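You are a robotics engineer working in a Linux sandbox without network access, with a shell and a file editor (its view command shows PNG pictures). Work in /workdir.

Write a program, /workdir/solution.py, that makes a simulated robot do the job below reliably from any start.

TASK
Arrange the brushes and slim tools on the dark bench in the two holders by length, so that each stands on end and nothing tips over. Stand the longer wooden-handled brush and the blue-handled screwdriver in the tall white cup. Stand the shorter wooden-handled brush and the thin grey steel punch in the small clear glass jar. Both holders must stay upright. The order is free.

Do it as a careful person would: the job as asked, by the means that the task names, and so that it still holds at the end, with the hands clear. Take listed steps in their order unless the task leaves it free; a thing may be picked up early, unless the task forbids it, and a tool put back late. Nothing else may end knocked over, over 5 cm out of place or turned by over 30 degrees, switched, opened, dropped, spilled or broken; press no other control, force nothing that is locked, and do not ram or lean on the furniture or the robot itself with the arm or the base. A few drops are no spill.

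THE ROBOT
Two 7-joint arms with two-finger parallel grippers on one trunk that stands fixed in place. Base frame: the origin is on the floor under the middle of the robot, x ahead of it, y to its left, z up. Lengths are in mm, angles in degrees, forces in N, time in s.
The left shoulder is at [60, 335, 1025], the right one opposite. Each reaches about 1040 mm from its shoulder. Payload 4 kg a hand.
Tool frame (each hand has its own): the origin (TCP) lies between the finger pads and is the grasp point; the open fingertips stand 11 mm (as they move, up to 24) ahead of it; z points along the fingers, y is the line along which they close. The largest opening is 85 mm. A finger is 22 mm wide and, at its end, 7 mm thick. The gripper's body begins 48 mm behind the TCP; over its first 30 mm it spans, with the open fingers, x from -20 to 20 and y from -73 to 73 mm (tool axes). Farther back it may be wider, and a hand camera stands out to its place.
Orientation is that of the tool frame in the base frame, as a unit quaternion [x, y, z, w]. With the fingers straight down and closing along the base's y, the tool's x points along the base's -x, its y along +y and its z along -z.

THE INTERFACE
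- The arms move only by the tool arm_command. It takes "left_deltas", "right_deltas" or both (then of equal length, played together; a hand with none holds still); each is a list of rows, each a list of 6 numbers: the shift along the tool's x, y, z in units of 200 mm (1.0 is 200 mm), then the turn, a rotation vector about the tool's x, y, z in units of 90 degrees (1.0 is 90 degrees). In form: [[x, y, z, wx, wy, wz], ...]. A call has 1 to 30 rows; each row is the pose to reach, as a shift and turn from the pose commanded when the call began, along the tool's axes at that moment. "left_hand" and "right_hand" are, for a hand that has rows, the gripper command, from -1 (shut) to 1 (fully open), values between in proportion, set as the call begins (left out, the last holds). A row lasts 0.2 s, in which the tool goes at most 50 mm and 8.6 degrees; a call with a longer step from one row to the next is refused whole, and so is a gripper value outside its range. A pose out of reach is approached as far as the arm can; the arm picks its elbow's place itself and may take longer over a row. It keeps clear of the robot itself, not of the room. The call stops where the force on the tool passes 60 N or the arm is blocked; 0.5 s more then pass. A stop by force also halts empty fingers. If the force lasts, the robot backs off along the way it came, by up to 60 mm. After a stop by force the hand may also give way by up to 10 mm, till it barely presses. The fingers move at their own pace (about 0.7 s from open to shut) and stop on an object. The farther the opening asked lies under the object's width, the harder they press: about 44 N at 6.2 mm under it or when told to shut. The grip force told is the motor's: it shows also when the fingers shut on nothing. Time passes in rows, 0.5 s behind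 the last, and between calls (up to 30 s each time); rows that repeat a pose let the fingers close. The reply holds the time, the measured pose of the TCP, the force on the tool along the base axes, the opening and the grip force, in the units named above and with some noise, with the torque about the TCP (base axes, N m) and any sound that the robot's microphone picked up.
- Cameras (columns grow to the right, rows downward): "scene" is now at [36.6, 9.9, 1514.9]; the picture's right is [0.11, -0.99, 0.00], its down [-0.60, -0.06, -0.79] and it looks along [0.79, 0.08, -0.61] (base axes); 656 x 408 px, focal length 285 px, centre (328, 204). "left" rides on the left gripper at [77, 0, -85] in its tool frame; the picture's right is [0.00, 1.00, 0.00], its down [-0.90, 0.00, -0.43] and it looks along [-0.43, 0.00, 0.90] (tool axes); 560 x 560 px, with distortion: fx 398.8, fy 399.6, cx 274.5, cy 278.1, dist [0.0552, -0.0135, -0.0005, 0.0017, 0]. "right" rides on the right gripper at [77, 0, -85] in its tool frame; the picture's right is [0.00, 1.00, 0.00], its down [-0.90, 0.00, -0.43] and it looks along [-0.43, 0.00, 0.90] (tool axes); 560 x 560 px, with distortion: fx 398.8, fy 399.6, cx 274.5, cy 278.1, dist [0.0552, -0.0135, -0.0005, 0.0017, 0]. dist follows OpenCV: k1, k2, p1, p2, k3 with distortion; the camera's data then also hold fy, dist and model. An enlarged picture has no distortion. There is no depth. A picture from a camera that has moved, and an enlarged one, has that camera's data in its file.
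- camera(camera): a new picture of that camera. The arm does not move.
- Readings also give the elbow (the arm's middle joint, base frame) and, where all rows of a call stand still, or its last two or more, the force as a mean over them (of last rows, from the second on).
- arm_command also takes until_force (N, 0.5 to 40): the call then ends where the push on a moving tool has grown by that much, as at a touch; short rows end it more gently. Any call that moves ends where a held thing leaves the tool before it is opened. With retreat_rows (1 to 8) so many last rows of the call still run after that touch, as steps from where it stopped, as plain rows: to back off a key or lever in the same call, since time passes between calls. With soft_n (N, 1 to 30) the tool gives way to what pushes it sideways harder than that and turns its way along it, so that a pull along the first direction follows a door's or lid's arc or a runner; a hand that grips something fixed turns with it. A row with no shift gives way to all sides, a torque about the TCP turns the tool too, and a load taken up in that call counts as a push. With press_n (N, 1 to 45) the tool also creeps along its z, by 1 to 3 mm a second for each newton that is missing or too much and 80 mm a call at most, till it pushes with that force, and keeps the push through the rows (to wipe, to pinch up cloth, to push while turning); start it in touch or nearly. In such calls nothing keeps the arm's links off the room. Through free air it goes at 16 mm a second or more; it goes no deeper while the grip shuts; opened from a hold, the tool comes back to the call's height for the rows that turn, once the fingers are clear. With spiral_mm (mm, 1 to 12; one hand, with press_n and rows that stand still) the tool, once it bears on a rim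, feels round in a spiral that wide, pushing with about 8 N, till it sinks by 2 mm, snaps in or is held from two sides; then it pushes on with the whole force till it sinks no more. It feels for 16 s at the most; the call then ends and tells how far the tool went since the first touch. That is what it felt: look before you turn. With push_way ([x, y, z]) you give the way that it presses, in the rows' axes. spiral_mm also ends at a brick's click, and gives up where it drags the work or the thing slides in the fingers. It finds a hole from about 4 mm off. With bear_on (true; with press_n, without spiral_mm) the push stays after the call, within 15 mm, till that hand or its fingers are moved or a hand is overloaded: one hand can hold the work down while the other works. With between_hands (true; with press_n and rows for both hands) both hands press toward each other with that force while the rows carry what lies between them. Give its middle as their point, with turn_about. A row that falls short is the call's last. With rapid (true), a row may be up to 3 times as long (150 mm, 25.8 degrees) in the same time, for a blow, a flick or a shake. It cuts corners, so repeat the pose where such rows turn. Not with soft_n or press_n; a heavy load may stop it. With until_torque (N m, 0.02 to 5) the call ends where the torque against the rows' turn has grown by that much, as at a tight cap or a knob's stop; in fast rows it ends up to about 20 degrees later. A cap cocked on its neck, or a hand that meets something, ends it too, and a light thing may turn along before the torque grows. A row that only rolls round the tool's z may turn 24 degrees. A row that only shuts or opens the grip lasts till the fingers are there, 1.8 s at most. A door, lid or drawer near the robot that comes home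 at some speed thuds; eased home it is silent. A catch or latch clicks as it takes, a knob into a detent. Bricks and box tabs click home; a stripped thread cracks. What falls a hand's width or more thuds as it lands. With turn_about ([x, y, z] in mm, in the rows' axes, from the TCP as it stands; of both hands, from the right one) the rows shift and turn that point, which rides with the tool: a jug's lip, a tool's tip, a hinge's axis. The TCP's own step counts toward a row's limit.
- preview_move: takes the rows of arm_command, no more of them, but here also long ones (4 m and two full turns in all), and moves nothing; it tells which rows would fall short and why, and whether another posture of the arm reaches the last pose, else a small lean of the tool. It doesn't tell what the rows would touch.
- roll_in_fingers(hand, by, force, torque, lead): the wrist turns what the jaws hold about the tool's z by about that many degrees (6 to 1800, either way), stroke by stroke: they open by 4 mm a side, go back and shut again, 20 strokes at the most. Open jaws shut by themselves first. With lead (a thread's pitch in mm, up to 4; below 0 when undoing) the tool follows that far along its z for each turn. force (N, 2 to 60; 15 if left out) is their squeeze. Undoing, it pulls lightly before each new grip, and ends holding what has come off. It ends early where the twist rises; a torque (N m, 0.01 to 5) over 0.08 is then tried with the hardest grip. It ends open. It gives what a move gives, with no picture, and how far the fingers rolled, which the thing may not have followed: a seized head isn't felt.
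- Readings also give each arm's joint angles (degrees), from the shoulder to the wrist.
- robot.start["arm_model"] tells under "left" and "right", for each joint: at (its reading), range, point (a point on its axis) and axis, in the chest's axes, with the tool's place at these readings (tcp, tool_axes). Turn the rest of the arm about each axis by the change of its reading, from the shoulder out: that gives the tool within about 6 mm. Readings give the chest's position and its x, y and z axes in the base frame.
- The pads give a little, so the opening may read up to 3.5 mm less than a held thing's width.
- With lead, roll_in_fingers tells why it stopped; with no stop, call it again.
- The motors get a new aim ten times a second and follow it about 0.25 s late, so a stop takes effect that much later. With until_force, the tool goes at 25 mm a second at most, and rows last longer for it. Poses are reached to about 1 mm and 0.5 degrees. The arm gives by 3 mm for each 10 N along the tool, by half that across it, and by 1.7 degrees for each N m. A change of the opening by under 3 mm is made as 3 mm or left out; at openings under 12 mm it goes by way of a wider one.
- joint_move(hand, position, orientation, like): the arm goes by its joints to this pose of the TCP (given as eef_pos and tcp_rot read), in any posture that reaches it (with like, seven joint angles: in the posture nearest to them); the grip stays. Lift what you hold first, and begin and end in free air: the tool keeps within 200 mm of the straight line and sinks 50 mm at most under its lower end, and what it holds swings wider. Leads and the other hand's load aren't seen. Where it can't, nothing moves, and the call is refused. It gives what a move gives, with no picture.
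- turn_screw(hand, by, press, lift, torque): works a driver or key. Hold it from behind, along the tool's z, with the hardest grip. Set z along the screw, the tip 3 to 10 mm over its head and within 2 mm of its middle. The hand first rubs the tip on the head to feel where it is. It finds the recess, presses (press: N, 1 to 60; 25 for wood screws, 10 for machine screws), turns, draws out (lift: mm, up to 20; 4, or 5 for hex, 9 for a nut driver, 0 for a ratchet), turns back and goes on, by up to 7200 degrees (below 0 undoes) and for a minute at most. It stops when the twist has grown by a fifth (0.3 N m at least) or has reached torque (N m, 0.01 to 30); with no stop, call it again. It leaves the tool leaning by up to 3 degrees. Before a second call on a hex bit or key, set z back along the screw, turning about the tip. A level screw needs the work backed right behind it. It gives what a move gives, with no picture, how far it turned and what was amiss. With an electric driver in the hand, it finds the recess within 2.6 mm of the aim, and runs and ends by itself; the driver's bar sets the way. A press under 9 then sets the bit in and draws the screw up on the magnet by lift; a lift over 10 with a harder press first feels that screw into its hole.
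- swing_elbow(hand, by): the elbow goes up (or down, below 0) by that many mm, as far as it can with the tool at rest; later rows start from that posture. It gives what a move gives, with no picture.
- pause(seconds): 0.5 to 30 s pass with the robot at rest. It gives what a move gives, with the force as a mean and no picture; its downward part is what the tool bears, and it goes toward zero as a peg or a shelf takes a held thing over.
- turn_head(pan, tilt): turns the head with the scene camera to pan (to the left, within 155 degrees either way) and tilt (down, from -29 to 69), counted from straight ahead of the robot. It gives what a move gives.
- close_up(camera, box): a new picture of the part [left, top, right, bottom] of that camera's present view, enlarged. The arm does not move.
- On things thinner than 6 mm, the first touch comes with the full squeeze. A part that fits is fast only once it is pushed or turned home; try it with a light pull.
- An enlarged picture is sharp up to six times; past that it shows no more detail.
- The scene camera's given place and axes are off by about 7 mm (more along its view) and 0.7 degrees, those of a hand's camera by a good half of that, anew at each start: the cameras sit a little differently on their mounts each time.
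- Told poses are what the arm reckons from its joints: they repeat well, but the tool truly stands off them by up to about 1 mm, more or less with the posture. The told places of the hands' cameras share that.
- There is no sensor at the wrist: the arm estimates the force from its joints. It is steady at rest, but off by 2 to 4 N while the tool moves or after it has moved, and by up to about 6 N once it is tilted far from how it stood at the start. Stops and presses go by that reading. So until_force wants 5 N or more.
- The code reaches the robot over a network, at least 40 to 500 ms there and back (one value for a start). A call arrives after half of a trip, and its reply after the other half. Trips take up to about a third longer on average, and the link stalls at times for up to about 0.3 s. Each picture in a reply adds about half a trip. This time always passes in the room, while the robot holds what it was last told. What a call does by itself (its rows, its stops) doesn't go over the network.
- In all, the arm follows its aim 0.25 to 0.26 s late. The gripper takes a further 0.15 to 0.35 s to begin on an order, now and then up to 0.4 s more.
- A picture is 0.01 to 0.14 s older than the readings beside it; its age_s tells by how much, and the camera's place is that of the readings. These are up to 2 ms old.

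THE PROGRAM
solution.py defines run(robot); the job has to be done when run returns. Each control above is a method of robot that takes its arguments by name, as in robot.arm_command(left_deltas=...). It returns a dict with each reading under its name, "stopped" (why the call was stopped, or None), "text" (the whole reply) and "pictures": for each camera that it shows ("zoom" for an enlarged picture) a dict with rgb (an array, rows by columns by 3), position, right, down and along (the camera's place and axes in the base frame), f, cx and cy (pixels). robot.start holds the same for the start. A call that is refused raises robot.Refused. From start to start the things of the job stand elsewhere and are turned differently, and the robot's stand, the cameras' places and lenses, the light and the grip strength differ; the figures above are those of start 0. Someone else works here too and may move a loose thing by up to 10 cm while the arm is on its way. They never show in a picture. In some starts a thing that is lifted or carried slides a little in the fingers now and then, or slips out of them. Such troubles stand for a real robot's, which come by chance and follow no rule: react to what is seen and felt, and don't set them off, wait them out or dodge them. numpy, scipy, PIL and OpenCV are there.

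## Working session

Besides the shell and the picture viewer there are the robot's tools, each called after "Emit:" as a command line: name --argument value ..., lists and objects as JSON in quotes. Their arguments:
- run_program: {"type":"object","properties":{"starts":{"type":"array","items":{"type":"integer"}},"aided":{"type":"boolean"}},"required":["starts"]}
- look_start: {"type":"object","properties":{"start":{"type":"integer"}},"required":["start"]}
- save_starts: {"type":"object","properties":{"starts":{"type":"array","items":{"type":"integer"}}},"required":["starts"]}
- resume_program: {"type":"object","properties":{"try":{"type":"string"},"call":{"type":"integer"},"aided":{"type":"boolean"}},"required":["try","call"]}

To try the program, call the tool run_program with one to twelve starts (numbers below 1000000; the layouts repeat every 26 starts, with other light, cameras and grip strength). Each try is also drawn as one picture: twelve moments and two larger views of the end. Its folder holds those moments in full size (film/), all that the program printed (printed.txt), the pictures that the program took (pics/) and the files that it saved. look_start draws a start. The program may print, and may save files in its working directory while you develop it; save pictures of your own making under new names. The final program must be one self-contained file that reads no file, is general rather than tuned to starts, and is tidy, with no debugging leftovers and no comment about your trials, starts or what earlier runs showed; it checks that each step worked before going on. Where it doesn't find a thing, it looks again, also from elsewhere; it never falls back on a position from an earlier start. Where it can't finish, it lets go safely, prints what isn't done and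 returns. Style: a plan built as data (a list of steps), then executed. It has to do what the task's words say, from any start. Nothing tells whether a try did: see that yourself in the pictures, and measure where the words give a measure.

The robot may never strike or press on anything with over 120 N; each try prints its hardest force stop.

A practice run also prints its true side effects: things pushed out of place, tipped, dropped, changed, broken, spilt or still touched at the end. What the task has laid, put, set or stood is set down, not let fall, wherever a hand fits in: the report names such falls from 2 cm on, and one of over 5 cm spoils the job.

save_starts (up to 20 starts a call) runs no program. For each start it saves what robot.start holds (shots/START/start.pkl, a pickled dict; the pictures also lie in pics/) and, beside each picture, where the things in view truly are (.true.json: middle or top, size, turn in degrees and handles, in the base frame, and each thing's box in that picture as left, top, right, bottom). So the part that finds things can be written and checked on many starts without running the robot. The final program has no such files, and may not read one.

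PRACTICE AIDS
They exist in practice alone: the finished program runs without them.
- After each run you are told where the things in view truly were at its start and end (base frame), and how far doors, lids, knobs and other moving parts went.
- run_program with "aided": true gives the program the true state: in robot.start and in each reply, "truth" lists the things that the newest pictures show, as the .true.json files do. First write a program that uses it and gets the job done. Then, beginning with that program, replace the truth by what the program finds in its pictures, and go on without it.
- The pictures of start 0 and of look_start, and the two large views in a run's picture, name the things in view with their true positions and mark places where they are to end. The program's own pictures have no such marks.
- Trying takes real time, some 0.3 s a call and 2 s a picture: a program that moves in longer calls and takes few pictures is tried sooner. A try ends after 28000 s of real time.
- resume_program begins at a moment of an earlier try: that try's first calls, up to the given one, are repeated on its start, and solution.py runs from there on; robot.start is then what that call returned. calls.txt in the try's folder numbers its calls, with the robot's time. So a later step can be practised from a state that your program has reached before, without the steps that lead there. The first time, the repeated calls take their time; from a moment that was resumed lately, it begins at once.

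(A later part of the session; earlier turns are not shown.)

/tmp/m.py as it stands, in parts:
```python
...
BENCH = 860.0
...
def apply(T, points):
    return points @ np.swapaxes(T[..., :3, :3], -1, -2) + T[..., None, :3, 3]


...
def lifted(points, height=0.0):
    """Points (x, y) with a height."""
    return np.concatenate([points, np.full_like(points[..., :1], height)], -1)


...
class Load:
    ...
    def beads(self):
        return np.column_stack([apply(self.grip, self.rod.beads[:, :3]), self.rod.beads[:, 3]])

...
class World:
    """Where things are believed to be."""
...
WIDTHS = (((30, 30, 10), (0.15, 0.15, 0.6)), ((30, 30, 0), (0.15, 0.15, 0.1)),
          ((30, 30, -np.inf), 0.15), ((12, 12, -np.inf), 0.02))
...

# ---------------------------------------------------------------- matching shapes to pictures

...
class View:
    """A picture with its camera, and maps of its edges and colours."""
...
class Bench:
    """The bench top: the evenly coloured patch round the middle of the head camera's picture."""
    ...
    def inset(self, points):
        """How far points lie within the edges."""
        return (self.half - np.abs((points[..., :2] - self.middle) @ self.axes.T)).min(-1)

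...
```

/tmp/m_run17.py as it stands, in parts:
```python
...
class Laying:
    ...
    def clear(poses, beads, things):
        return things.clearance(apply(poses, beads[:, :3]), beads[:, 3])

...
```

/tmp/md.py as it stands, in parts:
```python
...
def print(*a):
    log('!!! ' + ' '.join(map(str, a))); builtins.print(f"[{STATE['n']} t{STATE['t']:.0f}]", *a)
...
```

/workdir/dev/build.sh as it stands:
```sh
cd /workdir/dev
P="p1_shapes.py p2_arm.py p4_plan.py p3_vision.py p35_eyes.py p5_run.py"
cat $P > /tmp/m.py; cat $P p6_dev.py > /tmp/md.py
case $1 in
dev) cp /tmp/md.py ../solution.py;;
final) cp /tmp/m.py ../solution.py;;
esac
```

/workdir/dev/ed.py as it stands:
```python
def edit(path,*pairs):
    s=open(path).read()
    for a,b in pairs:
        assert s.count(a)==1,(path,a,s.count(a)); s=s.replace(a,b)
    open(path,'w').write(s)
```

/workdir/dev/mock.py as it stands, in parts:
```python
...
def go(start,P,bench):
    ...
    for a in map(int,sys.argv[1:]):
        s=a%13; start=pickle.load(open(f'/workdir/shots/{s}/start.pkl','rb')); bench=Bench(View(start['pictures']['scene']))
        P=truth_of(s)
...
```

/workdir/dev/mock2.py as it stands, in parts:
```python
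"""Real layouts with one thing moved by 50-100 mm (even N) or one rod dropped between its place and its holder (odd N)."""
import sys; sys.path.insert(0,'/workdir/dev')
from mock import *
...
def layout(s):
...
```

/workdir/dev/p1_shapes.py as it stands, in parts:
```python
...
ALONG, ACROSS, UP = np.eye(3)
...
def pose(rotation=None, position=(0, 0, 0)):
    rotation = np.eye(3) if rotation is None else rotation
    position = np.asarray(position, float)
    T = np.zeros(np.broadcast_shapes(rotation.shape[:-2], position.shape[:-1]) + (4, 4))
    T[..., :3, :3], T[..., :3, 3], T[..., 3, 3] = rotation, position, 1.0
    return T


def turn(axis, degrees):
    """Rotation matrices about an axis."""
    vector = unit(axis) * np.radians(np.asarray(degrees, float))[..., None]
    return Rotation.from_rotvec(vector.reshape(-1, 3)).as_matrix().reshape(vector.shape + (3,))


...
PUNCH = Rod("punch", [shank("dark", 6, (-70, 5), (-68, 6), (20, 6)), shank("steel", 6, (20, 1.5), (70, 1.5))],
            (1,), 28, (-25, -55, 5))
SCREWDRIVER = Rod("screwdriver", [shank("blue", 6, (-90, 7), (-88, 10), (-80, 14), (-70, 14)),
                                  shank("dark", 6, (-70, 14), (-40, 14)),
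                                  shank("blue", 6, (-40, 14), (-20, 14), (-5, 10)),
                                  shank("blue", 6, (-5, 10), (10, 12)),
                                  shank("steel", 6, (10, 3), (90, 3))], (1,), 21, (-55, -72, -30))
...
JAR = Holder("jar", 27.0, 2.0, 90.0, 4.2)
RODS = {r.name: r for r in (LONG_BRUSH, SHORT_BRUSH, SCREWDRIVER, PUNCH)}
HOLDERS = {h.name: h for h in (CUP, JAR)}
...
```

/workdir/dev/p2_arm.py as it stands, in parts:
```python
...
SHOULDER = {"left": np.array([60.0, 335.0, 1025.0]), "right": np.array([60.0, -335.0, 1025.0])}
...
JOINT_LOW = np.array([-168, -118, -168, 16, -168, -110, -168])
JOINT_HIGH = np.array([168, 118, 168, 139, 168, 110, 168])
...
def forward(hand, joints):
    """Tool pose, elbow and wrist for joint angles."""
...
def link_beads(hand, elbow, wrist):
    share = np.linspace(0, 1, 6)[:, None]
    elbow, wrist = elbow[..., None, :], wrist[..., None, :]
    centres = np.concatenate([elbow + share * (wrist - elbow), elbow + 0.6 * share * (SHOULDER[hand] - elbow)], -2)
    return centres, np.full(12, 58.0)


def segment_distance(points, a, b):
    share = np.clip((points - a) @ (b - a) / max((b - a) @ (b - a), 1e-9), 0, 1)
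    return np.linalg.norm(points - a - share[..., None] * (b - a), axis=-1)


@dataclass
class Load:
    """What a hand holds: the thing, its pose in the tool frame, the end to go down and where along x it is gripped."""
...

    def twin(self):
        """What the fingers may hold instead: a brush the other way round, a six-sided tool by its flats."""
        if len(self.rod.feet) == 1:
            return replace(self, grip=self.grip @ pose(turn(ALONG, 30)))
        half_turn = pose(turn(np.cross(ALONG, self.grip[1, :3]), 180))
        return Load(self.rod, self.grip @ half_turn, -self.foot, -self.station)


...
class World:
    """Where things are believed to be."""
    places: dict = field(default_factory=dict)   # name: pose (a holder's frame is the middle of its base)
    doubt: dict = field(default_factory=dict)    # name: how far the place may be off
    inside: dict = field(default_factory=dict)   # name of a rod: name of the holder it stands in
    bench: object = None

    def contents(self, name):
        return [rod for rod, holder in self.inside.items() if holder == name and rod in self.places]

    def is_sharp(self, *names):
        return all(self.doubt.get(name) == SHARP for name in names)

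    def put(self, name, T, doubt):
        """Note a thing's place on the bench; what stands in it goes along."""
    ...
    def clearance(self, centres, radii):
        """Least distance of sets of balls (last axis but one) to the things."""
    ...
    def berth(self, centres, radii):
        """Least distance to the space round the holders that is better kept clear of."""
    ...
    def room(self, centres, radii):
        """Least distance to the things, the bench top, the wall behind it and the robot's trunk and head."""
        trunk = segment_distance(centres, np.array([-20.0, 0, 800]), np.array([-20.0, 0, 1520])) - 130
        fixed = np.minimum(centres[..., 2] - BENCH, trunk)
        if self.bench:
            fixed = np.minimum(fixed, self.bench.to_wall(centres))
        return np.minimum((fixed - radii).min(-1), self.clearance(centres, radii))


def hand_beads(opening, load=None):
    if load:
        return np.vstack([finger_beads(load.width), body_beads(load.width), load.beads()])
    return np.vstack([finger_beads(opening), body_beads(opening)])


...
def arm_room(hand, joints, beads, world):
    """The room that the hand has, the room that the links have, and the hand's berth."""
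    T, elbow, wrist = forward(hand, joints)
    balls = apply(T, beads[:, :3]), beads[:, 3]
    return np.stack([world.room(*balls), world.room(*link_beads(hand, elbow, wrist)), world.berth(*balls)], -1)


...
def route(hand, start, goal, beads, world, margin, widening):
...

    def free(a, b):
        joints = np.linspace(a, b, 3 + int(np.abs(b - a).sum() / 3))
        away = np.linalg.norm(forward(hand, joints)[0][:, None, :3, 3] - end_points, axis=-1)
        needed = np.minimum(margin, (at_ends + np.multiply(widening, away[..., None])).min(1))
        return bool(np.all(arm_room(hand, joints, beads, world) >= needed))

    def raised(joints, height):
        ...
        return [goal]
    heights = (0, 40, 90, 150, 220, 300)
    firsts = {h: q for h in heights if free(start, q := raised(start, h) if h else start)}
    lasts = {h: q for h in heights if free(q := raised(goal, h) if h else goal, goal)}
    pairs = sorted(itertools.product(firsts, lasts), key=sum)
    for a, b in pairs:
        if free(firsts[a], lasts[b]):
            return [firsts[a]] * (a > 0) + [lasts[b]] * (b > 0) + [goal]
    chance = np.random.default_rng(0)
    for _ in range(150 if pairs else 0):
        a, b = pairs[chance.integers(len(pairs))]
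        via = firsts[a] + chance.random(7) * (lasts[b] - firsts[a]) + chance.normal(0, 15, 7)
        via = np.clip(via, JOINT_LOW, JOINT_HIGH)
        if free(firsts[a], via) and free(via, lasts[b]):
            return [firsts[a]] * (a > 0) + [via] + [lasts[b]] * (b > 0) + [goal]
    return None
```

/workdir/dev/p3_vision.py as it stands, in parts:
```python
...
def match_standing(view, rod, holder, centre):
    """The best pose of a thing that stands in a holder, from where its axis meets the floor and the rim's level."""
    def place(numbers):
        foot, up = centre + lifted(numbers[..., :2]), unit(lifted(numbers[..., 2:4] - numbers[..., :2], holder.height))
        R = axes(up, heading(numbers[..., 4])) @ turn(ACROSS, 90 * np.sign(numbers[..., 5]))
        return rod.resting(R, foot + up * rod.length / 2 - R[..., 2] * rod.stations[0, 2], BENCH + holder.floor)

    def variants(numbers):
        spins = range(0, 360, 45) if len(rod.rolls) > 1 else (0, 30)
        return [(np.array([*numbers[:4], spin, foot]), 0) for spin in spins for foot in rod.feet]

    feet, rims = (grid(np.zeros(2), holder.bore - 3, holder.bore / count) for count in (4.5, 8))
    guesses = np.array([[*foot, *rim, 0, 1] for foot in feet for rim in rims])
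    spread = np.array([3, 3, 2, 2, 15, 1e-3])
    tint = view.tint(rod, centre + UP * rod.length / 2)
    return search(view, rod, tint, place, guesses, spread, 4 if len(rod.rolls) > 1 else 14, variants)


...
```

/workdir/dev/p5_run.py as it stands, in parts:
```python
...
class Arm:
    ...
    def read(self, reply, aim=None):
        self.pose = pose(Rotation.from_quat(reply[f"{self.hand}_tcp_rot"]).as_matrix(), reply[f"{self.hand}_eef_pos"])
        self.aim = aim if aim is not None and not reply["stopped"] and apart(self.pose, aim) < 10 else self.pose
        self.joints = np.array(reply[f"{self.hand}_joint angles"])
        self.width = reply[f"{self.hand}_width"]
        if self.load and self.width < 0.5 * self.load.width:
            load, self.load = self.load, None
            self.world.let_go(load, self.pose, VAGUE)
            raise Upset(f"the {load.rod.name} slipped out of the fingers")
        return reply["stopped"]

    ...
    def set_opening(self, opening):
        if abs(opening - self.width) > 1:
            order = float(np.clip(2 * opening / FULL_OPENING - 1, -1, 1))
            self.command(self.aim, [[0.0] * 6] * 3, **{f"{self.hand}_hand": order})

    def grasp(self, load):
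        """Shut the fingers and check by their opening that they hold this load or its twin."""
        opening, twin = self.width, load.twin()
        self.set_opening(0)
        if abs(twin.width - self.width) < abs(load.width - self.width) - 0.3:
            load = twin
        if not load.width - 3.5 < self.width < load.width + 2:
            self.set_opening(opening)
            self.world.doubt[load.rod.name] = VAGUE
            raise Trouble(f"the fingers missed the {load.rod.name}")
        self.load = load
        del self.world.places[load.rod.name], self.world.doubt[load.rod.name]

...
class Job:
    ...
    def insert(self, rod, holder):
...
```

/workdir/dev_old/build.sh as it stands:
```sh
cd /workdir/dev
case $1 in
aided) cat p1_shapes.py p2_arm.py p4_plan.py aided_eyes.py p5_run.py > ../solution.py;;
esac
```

```bash
cd /workdir/dev; pkill -f mock2.py; mkdir -p ../dev_old/v19 && cp p*.py ../dev_old/v19/; cat ed.py; cat > /tmp/e1.py <<'EOF'
import sys; sys.path.insert(0,'/workdir/dev')
from ed import edit
edit('/workdir/dev/p2_arm.py',
('''    def twin(self):
        """What the fingers may hold instead: a brush the other way round, a six-sided tool by its flats."""
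        if len(self.rod.feet) == 1:
            return replace(self, grip=self.grip @ pose(turn(ALONG, 30)))
        half_turn = pose(turn(np.cross(ALONG, self.grip[1, :3]), 180))
        return Load(self.rod, self.grip @ half_turn, -self.foot, -self.station)
''','''    def as_wide_as(self, opening):
        """This load or, if the opening says so, a brush the other way round or a six-sided tool by its flats."""
        if self.rod in SIX_SIDED:
            twin = replace(self, grip=self.grip @ pose(turn(ALONG, 30)))
        else:
            half_turn = pose(turn(np.cross(ALONG, self.grip[1, :3]), 180))
            twin = Load(self.rod, self.grip @ half_turn, -self.foot, -self.station)
        return twin if abs(twin.width - opening) < abs(self.width - opening) - 0.3 else self
'''),
('''    bench: object = None
''','''    limbs: dict = field(default_factory=dict)    # hand: its shoulder, elbow, wrist and TCP
    bench: object = None
'''),
('''def hand_beads(opening, load=None):''','''    def off_the_robot(self, hand, centres, radii):
        """Least distance to a hand's own shoulder and to the other arm."""
        distances = [np.linalg.norm(centres - SHOULDER[hand], axis=-1)]
        for other in self.limbs.keys() - {hand}:
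            distances += [segment_distance(centres, a, b) for a, b in itertools.pairwise(self.limbs[other])]
        return (np.min(distances, 0) - 90 - radii).min(-1)


def hand_beads(opening, load=None):'''),
('''self.clearance(centres, radii))


    def off_the''','''self.clearance(centres, radii))

    def off_the'''),
('''    return np.stack([world.room(*balls), world.room(*link_beads(hand, elbow, wrist)), world.berth(*balls)], -1)
''','''    return np.stack([np.minimum(world.room(*balls), world.off_the_robot(hand, *balls)),
                     world.room(*link_beads(hand, elbow, wrist)), world.berth(*balls)], -1)
'''),
('''    def free(a, b):
        joints = np.linspace(a, b, 3 + int(np.abs(b - a).sum() / 3))
        away = np.linalg.norm(forward(hand, joints)[0][:, None, :3, 3] - end_points, axis=-1)
        needed = np.minimum(margin, (at_ends + np.multiply(widening, away[..., None])).min(1))
        return bool(np.all(arm_room(hand, joints, beads, world) >= needed))
''','''    def from_ends(joints):
        return np.linalg.norm(forward(hand, joints)[0][:, None, :3, 3] - end_points, axis=-1)

    def roomy(joints):
        needed = np.minimum(margin, (at_ends + np.multiply(widening, from_ends(joints)[..., None])).min(1))
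        return np.all(arm_room(hand, joints, beads, world) >= needed, -1)

    def free(a, b):
        return roomy(np.linspace(a, b, 3 + int(np.abs(b - a).sum() / 3))).all()
'''),
('''    chance = np.random.default_rng(0)
    for _ in range(150 if pairs else 0):
        a, b = pairs[chance.integers(len(pairs))]
        via = firsts[a] + chance.random(7) * (lasts[b] - firsts[a]) + chance.normal(0, 15, 7)
        via = np.clip(via, JOINT_LOW, JOINT_HIGH)
        if free(firsts[a], via) and free(via, lasts[b]):
            return [firsts[a]] * (a > 0) + [via] + [lasts[b]] * (b > 0) + [goal]
    return None
''','''    if not pairs:
        return None
    chance = np.random.default_rng(0)
    pairs = chance.choice(pairs, 800)
    befores, afters = np.array([(firsts[a], lasts[b]) for a, b in pairs]).swapaxes(0, 1)
    vias = befores + chance.random(befores.shape) * (afters - befores) + chance.normal(0, 15, befores.shape)
    vias = np.clip(vias, JOINT_LOW, JOINT_HIGH)
    detours = np.where(roomy(vias), from_ends(vias).sum(-1) - np.linalg.norm(end_points[1] - end_points[0]), np.inf)
    for i in np.argsort(detours + pairs.sum(1) / 2)[:150]:
        if detours[i] < 600 and free(befores[i], vias[i]) and free(vias[i], afters[i]):
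            return [befores[i]] * int(pairs[i, 0] > 0) + [vias[i]] + [afters[i]] * int(pairs[i, 1] > 0) + [goal]
    return None
'''))
edit('/workdir/dev/p1_shapes.py',
('''RODS = {r.name''','''SIX_SIDED = (PUNCH, SCREWDRIVER)
RODS = {r.name'''),
('''@dataclass
class Rod:''','''@dataclass(eq=False)
class Rod:'''))
edit('/workdir/dev/p5_run.py',
('''        if self.load and self.width < 0.5 * self.load.width:''','''        self.world.limbs[self.hand] = SHOULDER[self.hand], *forward(self.hand, self.joints)[1:], self.pose[:3, 3]
        if self.load and self.load.rod in SIX_SIDED:
            self.load = self.load.as_wide_as(self.width)
        if self.load and self.width < 0.5 * self.load.width:'''),
('''        """Shut the fingers and check by their opening that they hold this load or its twin."""
        opening, twin = self.width, load.twin()
        self.set_opening(0)
        if abs(twin.width - self.width) < abs(load.width - self.width) - 0.3:
            load = twin
''','''        """Shut the fingers and check by their opening that they hold this load."""
        opening = self.width
        self.set_opening(0)
        load = load.as_wide_as(self.width)
'''))
edit('/workdir/dev/p3_vision.py',
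('''        spins = range(0, 360, 45) if len(rod.rolls) > 1 else (0, 30)
''','''        spins = (0, 30) if rod in SIX_SIDED else range(0, 360, 45)
'''),
('''4 if len(rod.rolls) > 1 else 14, variants)''','''14 if rod in SIX_SIDED else 4, variants)'''))
EOF
python /tmp/e1.py; grep -n twin p*.py; sh build.sh none; export OMP_NUM_THREADS=1; (python mock.py 0 1 2 3 4 5 6 > /tmp/ma.txt 2>&1 &) ; python mock.py 7 8 9 10 11 12 > /tmp/mb.txt 2>&1; sleep 15; cat /tmp/ma.txt /tmp/mb.txt
```

```text
def edit(path,*pairs):
    s=open(path).read()
    for a,b in pairs:
        assert s.count(a)==1,(path,a,s.count(a)); s=s.replace(a,b)
    open(path,'w').write(s)
p2_arm.py:124:            twin = replace(self, grip=self.grip @ pose(turn(ALONG, 30)))
p2_arm.py:127:            twin = Load(self.rod, self.grip @ half_turn, -self.foot, -self.station)
p2_arm.py:128:        return twin if abs(twin.width - opening) < abs(self.width - opening) - 0.3 else self
--- 0
Done: all four stand in their holders.
    short:l+1/27/0 c1.3 s12 | punch:l+1/18/0 c4.7 s5 | long :r-1/35/0 c0.8 s25 | screw:l+1/35/0 c0.4 s10 sim 502s cpu 10s
--- 1
Done: all four stand in their holders.
    short:l+1/35/0 c0.4 s12 | punch:l+1/35/0 c0.8 s6 | long :r+1/35/0 c0.4 s25 | screw:r+1/18/0 c1.4 s9 sim 544s cpu 11s
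--- 2
Done: all four stand in their holders.
    short:l+1/35/0 c0.6 s12 | punch:l+1/35/0 c0.7 s6 | long :r+1/18/0 c1.4 s25 | screw:r+1/10/-12 c5.5 s8 sim 549s cpu 15s
--- 3
Done: all four stand in their holders.
    short:l+1/35/0 c1.0 s12 | punch:l+1/35/0 c1.9 s6 | long :r+1/27/0 c1.1 s25 | screw:l+1/18/0 c1.7 s8 sim 523s cpu 10s
--- 4
Done: all four stand in their holders.
    short:r+1/35/0 c0.5 s12 | punch:l-1/30/-15M-25 c2.0 | punch:l+1/35/0 c0.9 s6 | long :l-1/35/0 c0.7 s25 | screw:l+1/35/0 c0.5 s9 sim 570s cpu 17s
--- 5
Done: all four stand in their holders.
    short:r+1/27/0 c1.0 s12 | punch:l+1/35/0 c1.8 s6 | long :r+1/35/0 c0.8 s25 | screw:r+1/35/0 c0.4 s9 sim 546s cpu 13s
--- 6
Done: all four stand in their holders.
    short:l-1/35/0 c0.6 s13 | punch:l+1/35/0 c0.8 s6 | long :r-1/27/0 c1.1 s25 | screw:r+1/27/0 c1.4 s9 sim 541s cpu 9s
--- 7
Done: all four stand in their holders.
    short:l-1/27/0 c1.1 s13 | punch:l+1/35/0 c0.6 s7 | long :l-1/35/0 c0.7 s25 | screw:l+1/18/0 c1.4 s9 sim 475s cpu 11s
--- 8
Done: all four stand in their holders.
    short:r-1/18/0 c3.0 s13 | punch:l-1/30/0M-25 c1.2 | punch:r+1/35/0 c0.6 s7 | long :r-1/35/0 c0.3 s25 | screw:r+1/35/0 c0.7 s9 sim 573s cpu 19s
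--- 9
Done: all four stand in their holders.
    short:l-1/35/0 c0.7 s13 | punch:r+1/35/0 c0.6 s6 | long :r+1/27/0 c1.0 s25 | screw:r+1/27/0 c2.2 s8 sim 550s cpu 10s
--- 10
Done: all four stand in their holders.
    short:l+1/35/0 c0.8 s12 | punch:l+1/27/0 c2.7 s6 | long :r+1/18/0 c1.3 s25 | screw:l+1/18/0 c2.3 s9 sim 551s cpu 9s
--- 11
Done: all four stand in their holders.
    short:l+1/35/0 c0.4 s12 | punch:l-1/45/-15M-25 c1.1 | punch:l+1/35/0 c0.6 s6 | long :r-1/35/0 c0.5 s25 | screw:l+1/27/0 c1.1 s9 sim 591s cpu 15s
--- 12
Done: all four stand in their holders.
    short:l-1/35/0 c0.7 s13 | punch:l+1/10/0 c4.1 s6 | long :r+1/35/0 c0.7 s25 | screw:l+1/10/0 c2.1 s8 sim 532s cpu 13s
```

```bash
cd /workdir/dev; cat > t_route.py <<'EOF'
import sys; sys.path.insert(0,'/workdir/dev')
import mock, m, numpy as np, pickle
from m import *
r0=m.route; rec=[]
def route(hand,start,goal,beads,world,margin,widening):
    c=r0(hand,start,goal,beads,world,margin,widening)
    if c:
        Q=np.vstack([np.linspace(a,b,15) for a,b in zip([start]+c,c)]); T=forward(hand,Q)[0]; P=T[:,:3,3]
        d=segment_distance(P,P[0],P[-1]).max(); balls=apply(T,beads[:,:3]),beads[:,3]
        rec.append((round(d),round(P[:,0].min()),round(world.off_the_robot(hand,*balls).min()),len(c),[w[0] for w in WIDTHS].index(margin),round(balls[0][...,2].min()),round(balls[0][...,2].max())))
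    return c
m.route=route
for s in map(int,sys.argv[1:]):
    start=pickle.load(open(f'/workdir/shots/{s}/start.pkl','rb')); bench=Bench(View(start['pictures']['scene']))
    import mock2; P=mock2.layout(s)
    pts=bench.CORNER+bench.CELL*np.moveaxis(np.indices(bench.CELLS),0,-1); bench.bare=np.minimum(bench.inset(pts),World(P).clearance(lifted(pts,BENCH+10)[...,None,:],0))
    rec.clear(); mock.go(start,P,bench); a=np.array(rec)
    print(s,'routes',len(a),'max dev',np.sort(a[:,0])[-4:],'min x',a[:,1].min(),'off robot',np.sort(a[:,2])[:3],'widths',np.bincount(a[:,4]),'z',a[:,5].min(),a[:,6].max())
EOF
export OMP_NUM_THREADS=1; (python t_route.py 0 1 2 3 4 5 6 > /tmp/ma.txt 2>&1 &) ; python t_route.py 7 8 9 10 11 12 > /tmp/mb.txt 2>&1; sleep 20; grep -h routes /tmp/ma.txt /tmp/mb.txt; grep -hc Done /tmp/ma.txt /tmp/mb.txt
```

```text
0 routes 25 max dev [265 284 510 545] min x 85 off robot [179 271 279] widths [25] z 966 1511
1 routes 28 max dev [261 261 320 346] min x 91 off robot [140 239 272] widths [28] z 900 1547
2 routes 29 max dev [267 267 267 323] min x 91 off robot [169 198 244] widths [28  1] z 922 1608
3 routes 28 max dev [245 245 288 343] min x 91 off robot [207 226 254] widths [28] z 961 1523
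4 routes 27 max dev [220 221 384 606] min x 91 off robot [173 173 184] widths [27] z 935 1553
5 routes 26 max dev [276 316 335 397] min x 80 off robot [140 200 202] widths [26] z 951 1615
6 routes 30 max dev [378 392 403 503] min x 91 off robot [100 228 249] widths [30] z 906 1516
7 routes 24 max dev [ 78  90 119 282] min x 91 off robot [144 144 149] widths [24] z 955 1513
8 routes 28 max dev [276 291 347 405] min x 91 off robot [150 211 245] widths [28] z 919 1512
9 routes 28 max dev [261 286 312 614] min x 91 off robot [103 224 245] widths [28] z 902 1512
10 routes 28 max dev [354 360 372 413] min x 91 off robot [146 260 269] widths [28] z 950 1512
11 routes 31 max dev [274 299 323 413] min x 91 off robot [126 257 279] widths [31] z 935 1512
12 routes 27 max dev [264 274 318 326] min x 91 off robot [ 96 215 262] widths [27] z 938 1543
7
6
```

```bash
cd /workdir/dev; sh build.sh dev; wc -l ../solution.py
```

```text
1725 ../solution.py
```

Emit:
run_program --starts '[80,81,82,83,84,85,86,87,88,89,90,104]' --aided true

```text
start 80: the program ran to its end; ended at 639 s after 246 calls; force stops 0; side effects: none; picture: runs/020_start80/film.png
truly, at the start (base frame, mm): paste brush middle [604.0, 350.0, 872.0], turned -81.0 degrees; catch jar middle [895.0, 270.0, 905.0], turned -112.0 degrees; pin punch middle [738.0, 479.0, 865.0], turned -8.0 degrees; brass brush middle [745.0, -203.0, 875.0], turned -14.0 degrees; condensate cup middle [562.0, -71.0, 935.0], turned 5.0 degrees; screwdriver middle [648.0, 71.0, 872.0], turned 94.0 degrees
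truly, at the end (base frame, mm): paste brush middle [906.0, 278.0, 929.0], turned 38.0 degrees; catch jar middle [895.0, 270.0, 905.0], turned -112.0 degrees; pin punch middle [889.0, 255.0, 934.0], turned 51.0 degrees; brass brush middle [579.0, -47.0, 960.0], turned -123.0 degrees; condensate cup middle [563.0, -71.0, 935.0], turned 5.0 degrees; screwdriver middle [549.0, -92.0, 954.0], turned 46.0 degrees
[38 t95] fetch 'short brush' 'jar': the short brush does not lie as the grip was planned
[246 t638] Done: all four stand in their holders.
cpu 91 calls 246 sim 638.4

start 81: the program ran to its end; ended at 510 s after 206 calls; force stops 0; side effects: none; picture: runs/020_start81/film.png
truly, at the start (base frame, mm): paste brush middle [605.0, 371.0, 872.0], turned 73.0 degrees; catch jar middle [681.0, 372.0, 905.0], turned 38.0 degrees; pin punch middle [479.0, 384.0, 865.0], turned 151.0 degrees; brass brush middle [673.0, -178.0, 875.0], turned 13.0 degrees; condensate cup middle [885.0, -138.0, 935.0], turned -154.0 degrees; screwdriver middle [637.0, 241.0, 872.0], turned -23.0 degrees
truly, at the end (base frame, mm): paste brush middle [693.0, 369.0, 929.0], turned 158.0 degrees; catch jar middle [681.0, 372.0, 905.0], turned 37.0 degrees; pin punch middle [681.0, 379.0, 928.0], turned -107.0 degrees; brass brush middle [913.0, -138.0, 960.0], turned -178.0 degrees; condensate cup middle [885.0, -138.0, 935.0], turned -154.0 degrees; screwdriver middle [864.0, -129.0, 954.0], turned -24.0 degrees
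[206 t510] Done: all four stand in their holders.
cpu 78 calls 206 sim 509.6

start 82: the program ran to its end; ended at 556 s after 219 calls; force stops 0; side effects: none; picture: runs/020_start82/film.png
truly, at the start (base frame, mm): paste brush middle [521.0, 305.0, 872.0], turned 33.0 degrees; catch jar middle [585.0, 195.0, 905.0], turned 60.0 degrees; pin punch middle [808.0, 379.0, 865.0], turned -99.0 degrees; brass brush middle [673.0, -114.0, 875.0], turned 108.0 degrees; condensate cup middle [767.0, 194.0, 935.0], turned -54.0 degrees; screwdriver middle [552.0, 20.0, 872.0], turned 3.0 degrees
truly, at the end (base frame, mm): paste brush middle [599.0, 197.0, 929.0], turned 157.0 degrees; catch jar middle [585.0, 195.0, 905.0], turned 60.0 degrees; pin punch middle [574.0, 194.0, 929.0], turned 58.0 degrees; brass brush middle [779.0, 175.0, 964.0], turned -54.0 degrees; condensate cup middle [768.0, 192.0, 935.0], turned -55.0 degrees; screwdriver middle [761.0, 211.0, 954.0], turned -71.0 degrees
[219 t556] Done: all four stand in their holders.
cpu 100 calls 219 sim 555.7

start 83: the program ran to its end; ended at 884 s after 343 calls; force stops 0; side effects: none; picture: runs/020_start83/film.png
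truly, at the start (base frame, mm): paste brush middle [477.0, 87.0, 872.0], turned -1.0 degrees; catch jar middle [503.0, 183.0, 905.0], turned 78.0 degrees; pin punch middle [506.0, 346.0, 865.0], turned -32.0 degrees; brass brush middle [680.0, -354.0, 875.0], turned -83.0 degrees; condensate cup middle [695.0, -9.0, 935.0], turned 136.0 degrees; screwdriver middle [449.0, -186.0, 872.0], turned 108.0 degrees
truly, at the end (base frame, mm): catch jar middle [503.0, 183.0, 905.0], turned 78.0 degrees; pin punch middle [507.0, 189.0, 928.0], turned -141.0 degrees; brass brush middle [710.0, 15.0, 959.0], turned -123.0 degrees; condensate cup middle [695.0, -9.0, 935.0], turned 137.0 degrees; screwdriver middle [673.0, 1.0, 954.0], turned -27.0 degrees
truly, parts that move: blue cabinet door turns from 0 (shut) to 100 (open) degrees: 0 at the start, 0 to 0 on the way, 0 at the end
[33 t86] fetch 'short brush' 'jar': the short brush slipped out of the fingers
[117 t308] locate 'short brush': the short brush is not to be found
[290 t744] locate 'short brush': the short brush is not to be found
[343 t884] Not done: the short brush was not seen to stand in the jar
cpu 175 calls 343 sim 884.2

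start 84: the program ran to its end; ended at 660 s after 276 calls; force stops 0; side effects: none; picture: runs/020_start84/film.png
truly, at the start (base frame, mm): paste brush middle [585.0, 106.0, 872.0], turned -147.0 degrees; catch jar middle [836.0, -143.0, 905.0], turned -57.0 degrees; pin punch middle [514.0, 282.0, 865.0], turned -64.0 degrees; brass brush middle [747.0, -442.0, 875.0], turned 112.0 degrees; condensate cup middle [962.0, -292.0, 935.0], turned -127.0 degrees; screwdriver middle [497.0, -167.0, 872.0], turned 67.0 degrees
truly, at the end (base frame, mm): paste brush middle [842.0, -130.0, 929.0], turned 73.0 degrees; catch jar middle [836.0, -143.0, 905.0], turned -57.0 degrees; pin punch middle [829.0, -149.0, 928.0], turned 4.0 degrees; brass brush middle [953.0, -311.0, 963.0], turned -64.0 degrees; condensate cup middle [962.0, -294.0, 935.0], turned -126.0 degrees; screwdriver middle [968.0, -289.0, 948.0], turned 116.0 degrees
[36 t82] fetch 'short brush' 'jar': the short brush does not lie as the grip was planned
[138 t330] insert 'long brush' 'cup': the long brush slipped out of the fingers
[155 t370] fetch 'long brush' 'cup': the long brush slipped out of the fingers
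[175 t413] fetch 'long brush' 'cup': the long brush slipped out of the fingers
[276 t660] Done: all four stand in their holders.
cpu 113 calls 276 sim 659.6

start 85: the program ran to its end; ended at 523 s after 206 calls; force stops 0; side effects: none; picture: runs/020_start85/film.png
truly, at the start (base frame, mm): paste brush middle [376.0, 391.0, 872.0], turned 49.0 degrees; catch jar middle [306.0, 590.0, 905.0], turned -173.0 degrees; pin punch middle [342.0, 891.0, 865.0], turned 12.0 degrees; brass brush middle [704.0, 435.0, 875.0], turned -91.0 degrees; condensate cup middle [618.0, 599.0, 935.0], turned 81.0 degrees; screwdriver middle [510.0, 513.0, 872.0], turned -26.0 degrees
truly, at the end (base frame, mm): paste brush middle [313.0, 588.0, 930.0], turned 23.0 degrees; catch jar middle [306.0, 590.0, 905.0], turned -173.0 degrees; pin punch middle [301.0, 604.0, 933.0], turned -50.0 degrees; brass brush middle [637.0, 598.0, 964.0], turned -13.0 degrees; condensate cup middle [618.0, 600.0, 935.0], turned 81.0 degrees; screwdriver middle [601.0, 615.0, 954.0], turned -51.0 degrees
[32 t86] fetch 'short brush' 'jar': the short brush slipped out of the fingers
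[206 t523] Done: all four stand in their holders.
cpu 104 calls 206 sim 522.7

start 86: the program ran to its end; ended at 539 s after 243 calls; force stops 0; side effects: none; picture: runs/020_start86/film.png
truly, at the start (base frame, mm): paste brush middle [677.0, 112.0, 872.0], turned -130.0 degrees; catch jar middle [754.0, -92.0, 905.0], turned -11.0 degrees; pin punch middle [765.0, 224.0, 865.0], turned -107.0 degrees; brass brush middle [867.0, -414.0, 875.0], turned -145.0 degrees; condensate cup middle [625.0, -54.0, 935.0], turned 179.0 degrees; screwdriver middle [634.0, -296.0, 872.0], turned 27.0 degrees
truly, at the end (base frame, mm): paste brush middle [760.0, -77.0, 927.0], turned 70.0 degrees; catch jar middle [754.0, -92.0, 905.0], turned -11.0 degrees; pin punch middle [738.0, -89.0, 934.0], turned -6.0 degrees; brass brush middle [642.0, -57.0, 964.0], turned -1.0 degrees; condensate cup middle [623.0, -53.0, 935.0], turned 180.0 degrees; screwdriver middle [601.0, -50.0, 954.0], turned -1.0 degrees
[34 t69] insert 'short brush' 'jar': the short brush slipped out of the fingers
[243 t539] Done: all four stand in their holders.
cpu 110 calls 243 sim 539.2

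start 87: the program ran to its end; ended at 553 s after 198 calls; force stops 0; side effects: none; picture: runs/020_start87/film.png
truly, at the start (base frame, mm): paste brush middle [652.0, 11.0, 872.0], turned -136.0 degrees; catch jar middle [828.0, 81.0, 905.0], turned 170.0 degrees; pin punch middle [518.0, 105.0, 865.0], turned 101.0 degrees; brass brush middle [700.0, -378.0, 875.0], turned 65.0 degrees; condensate cup middle [934.0, -162.0, 935.0], turned 169.0 degrees; screwdriver middle [505.0, -224.0, 872.0], turned -87.0 degrees
truly, at the end (base frame, mm): paste brush middle [836.0, 68.0, 929.0], turned -72.0 degrees; catch jar middle [828.0, 81.0, 905.0], turned 170.0 degrees; pin punch middle [823.0, 88.0, 929.0], turned -18.0 degrees; brass brush middle [961.0, -171.0, 959.0], turned 162.0 degrees; condensate cup middle [934.0, -162.0, 935.0], turned 169.0 degrees; screwdriver middle [916.0, -142.0, 954.0], turned -76.0 degrees
[198 t553] Done: all four stand in their holders.
cpu 74 calls 198 sim 552.7

start 88: the program ran to its end; ended at 484 s after 197 calls; force stops 0; side effects: none; picture: runs/020_start88/film.png
truly, at the start (base frame, mm): paste brush middle [493.0, 243.0, 872.0], turned 76.0 degrees; catch jar middle [969.0, 139.0, 905.0], turned 46.0 degrees; pin punch middle [592.0, 384.0, 865.0], turned 135.0 degrees; brass brush middle [559.0, -262.0, 875.0], turned 29.0 degrees; condensate cup middle [864.0, -129.0, 935.0], turned -70.0 degrees; screwdriver middle [678.0, 77.0, 872.0], turned -114.0 degrees
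truly, at the end (base frame, mm): paste brush middle [976.0, 148.0, 929.0], turned -109.0 degrees; catch jar middle [969.0, 139.0, 905.0], turned 46.0 degrees; pin punch middle [955.0, 130.0, 934.0], turned 22.0 degrees; brass brush middle [890.0, -118.0, 959.0], turned -153.0 degrees; condensate cup middle [864.0, -129.0, 935.0], turned -70.0 degrees; screwdriver middle [857.0, -115.0, 954.0], turned 175.0 degrees
[197 t484] Done: all four stand in their holders.
cpu 68 calls 197 sim 483.6

start 89: the program ran to its end; ended at 502 s after 215 calls; force stops 0; side effects: none; picture: runs/020_start89/film.png
truly, at the start (base frame, mm): paste brush middle [540.0, 120.0, 872.0], turned 16.0 degrees; catch jar middle [809.0, 115.0, 905.0], turned -153.0 degrees; pin punch middle [806.0, 404.0, 865.0], turned -102.0 degrees; brass brush middle [635.0, -436.0, 875.0], turned -155.0 degrees; condensate cup middle [806.0, -190.0, 935.0], turned 2.0 degrees; screwdriver middle [656.0, -92.0, 872.0], turned -86.0 degrees
truly, at the end (base frame, mm): paste brush middle [813.0, 104.0, 929.0], turned 95.0 degrees; catch jar middle [809.0, 115.0, 905.0], turned -153.0 degrees; pin punch middle [805.0, 131.0, 934.0], turned -63.0 degrees; brass brush middle [822.0, -201.0, 964.0], turned -37.0 degrees; condensate cup middle [806.0, -189.0, 935.0], turned 1.0 degrees; screwdriver middle [794.0, -169.0, 954.0], turned -65.0 degrees
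[215 t502] Done: all four stand in their holders.
cpu 88 calls 215 sim 502.0

start 90: the program ran to its end; ended at 615 s after 228 calls; force stops 0; side effects: none; picture: runs/020_start90/film.png
truly, at the start (base frame, mm): paste brush middle [513.0, 179.0, 872.0], turned 104.0 degrees; catch jar middle [811.0, 22.0, 905.0], turned -82.0 degrees; pin punch middle [625.0, 212.0, 865.0], turned 166.0 degrees; brass brush middle [614.0, -213.0, 875.0], turned 105.0 degrees; condensate cup middle [577.0, -25.0, 935.0], turned -29.0 degrees; screwdriver middle [461.0, -171.0, 872.0], turned -98.0 degrees
truly, at the end (base frame, mm): paste brush middle [824.0, 25.0, 929.0], turned 23.0 degrees; catch jar middle [811.0, 22.0, 905.0], turned -82.0 degrees; pin punch middle [799.0, 11.0, 934.0], turned 42.0 degrees; brass brush middle [635.0, -20.0, 960.0], turned -102.0 degrees; condensate cup middle [629.0, -48.0, 935.0], turned -29.0 degrees; screwdriver middle [604.0, -51.0, 954.0], turned 7.0 degrees
[84 t225] fetch 'punch' 'jar': the fingers missed the punch
[228 t615] Done: all four stand in their holders.
cpu 101 calls 228 sim 615.1

start 104: the program ran to its end; ended at 447 s after 197 calls; force stops 0; side effects: none; picture: runs/020_start104/film.png
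truly, at the start (base frame, mm): paste brush middle [651.0, 88.0, 872.0], turned -61.0 degrees; catch jar middle [962.0, 172.0, 905.0], turned 141.0 degrees; pin punch middle [569.0, 246.0, 865.0], turned -142.0 degrees; brass brush middle [697.0, -305.0, 875.0], turned -129.0 degrees; condensate cup middle [780.0, 150.0, 935.0], turned 145.0 degrees; screwdriver middle [552.0, 65.0, 872.0], turned -70.0 degrees
truly, at the end (base frame, mm): paste brush middle [968.0, 180.0, 929.0], turned -122.0 degrees; catch jar middle [962.0, 172.0, 905.0], turned 141.0 degrees; pin punch middle [953.0, 158.0, 934.0], turned 50.0 degrees; brass brush middle [788.0, 131.0, 964.0], turned -72.0 degrees; condensate cup middle [780.0, 150.0, 935.0], turned 145.0 degrees; screwdriver middle [767.0, 168.0, 954.0], turned -55.0 degrees
[197 t447] Done: all four stand in their holders.
cpu 81 calls 197 sim 446.7
```

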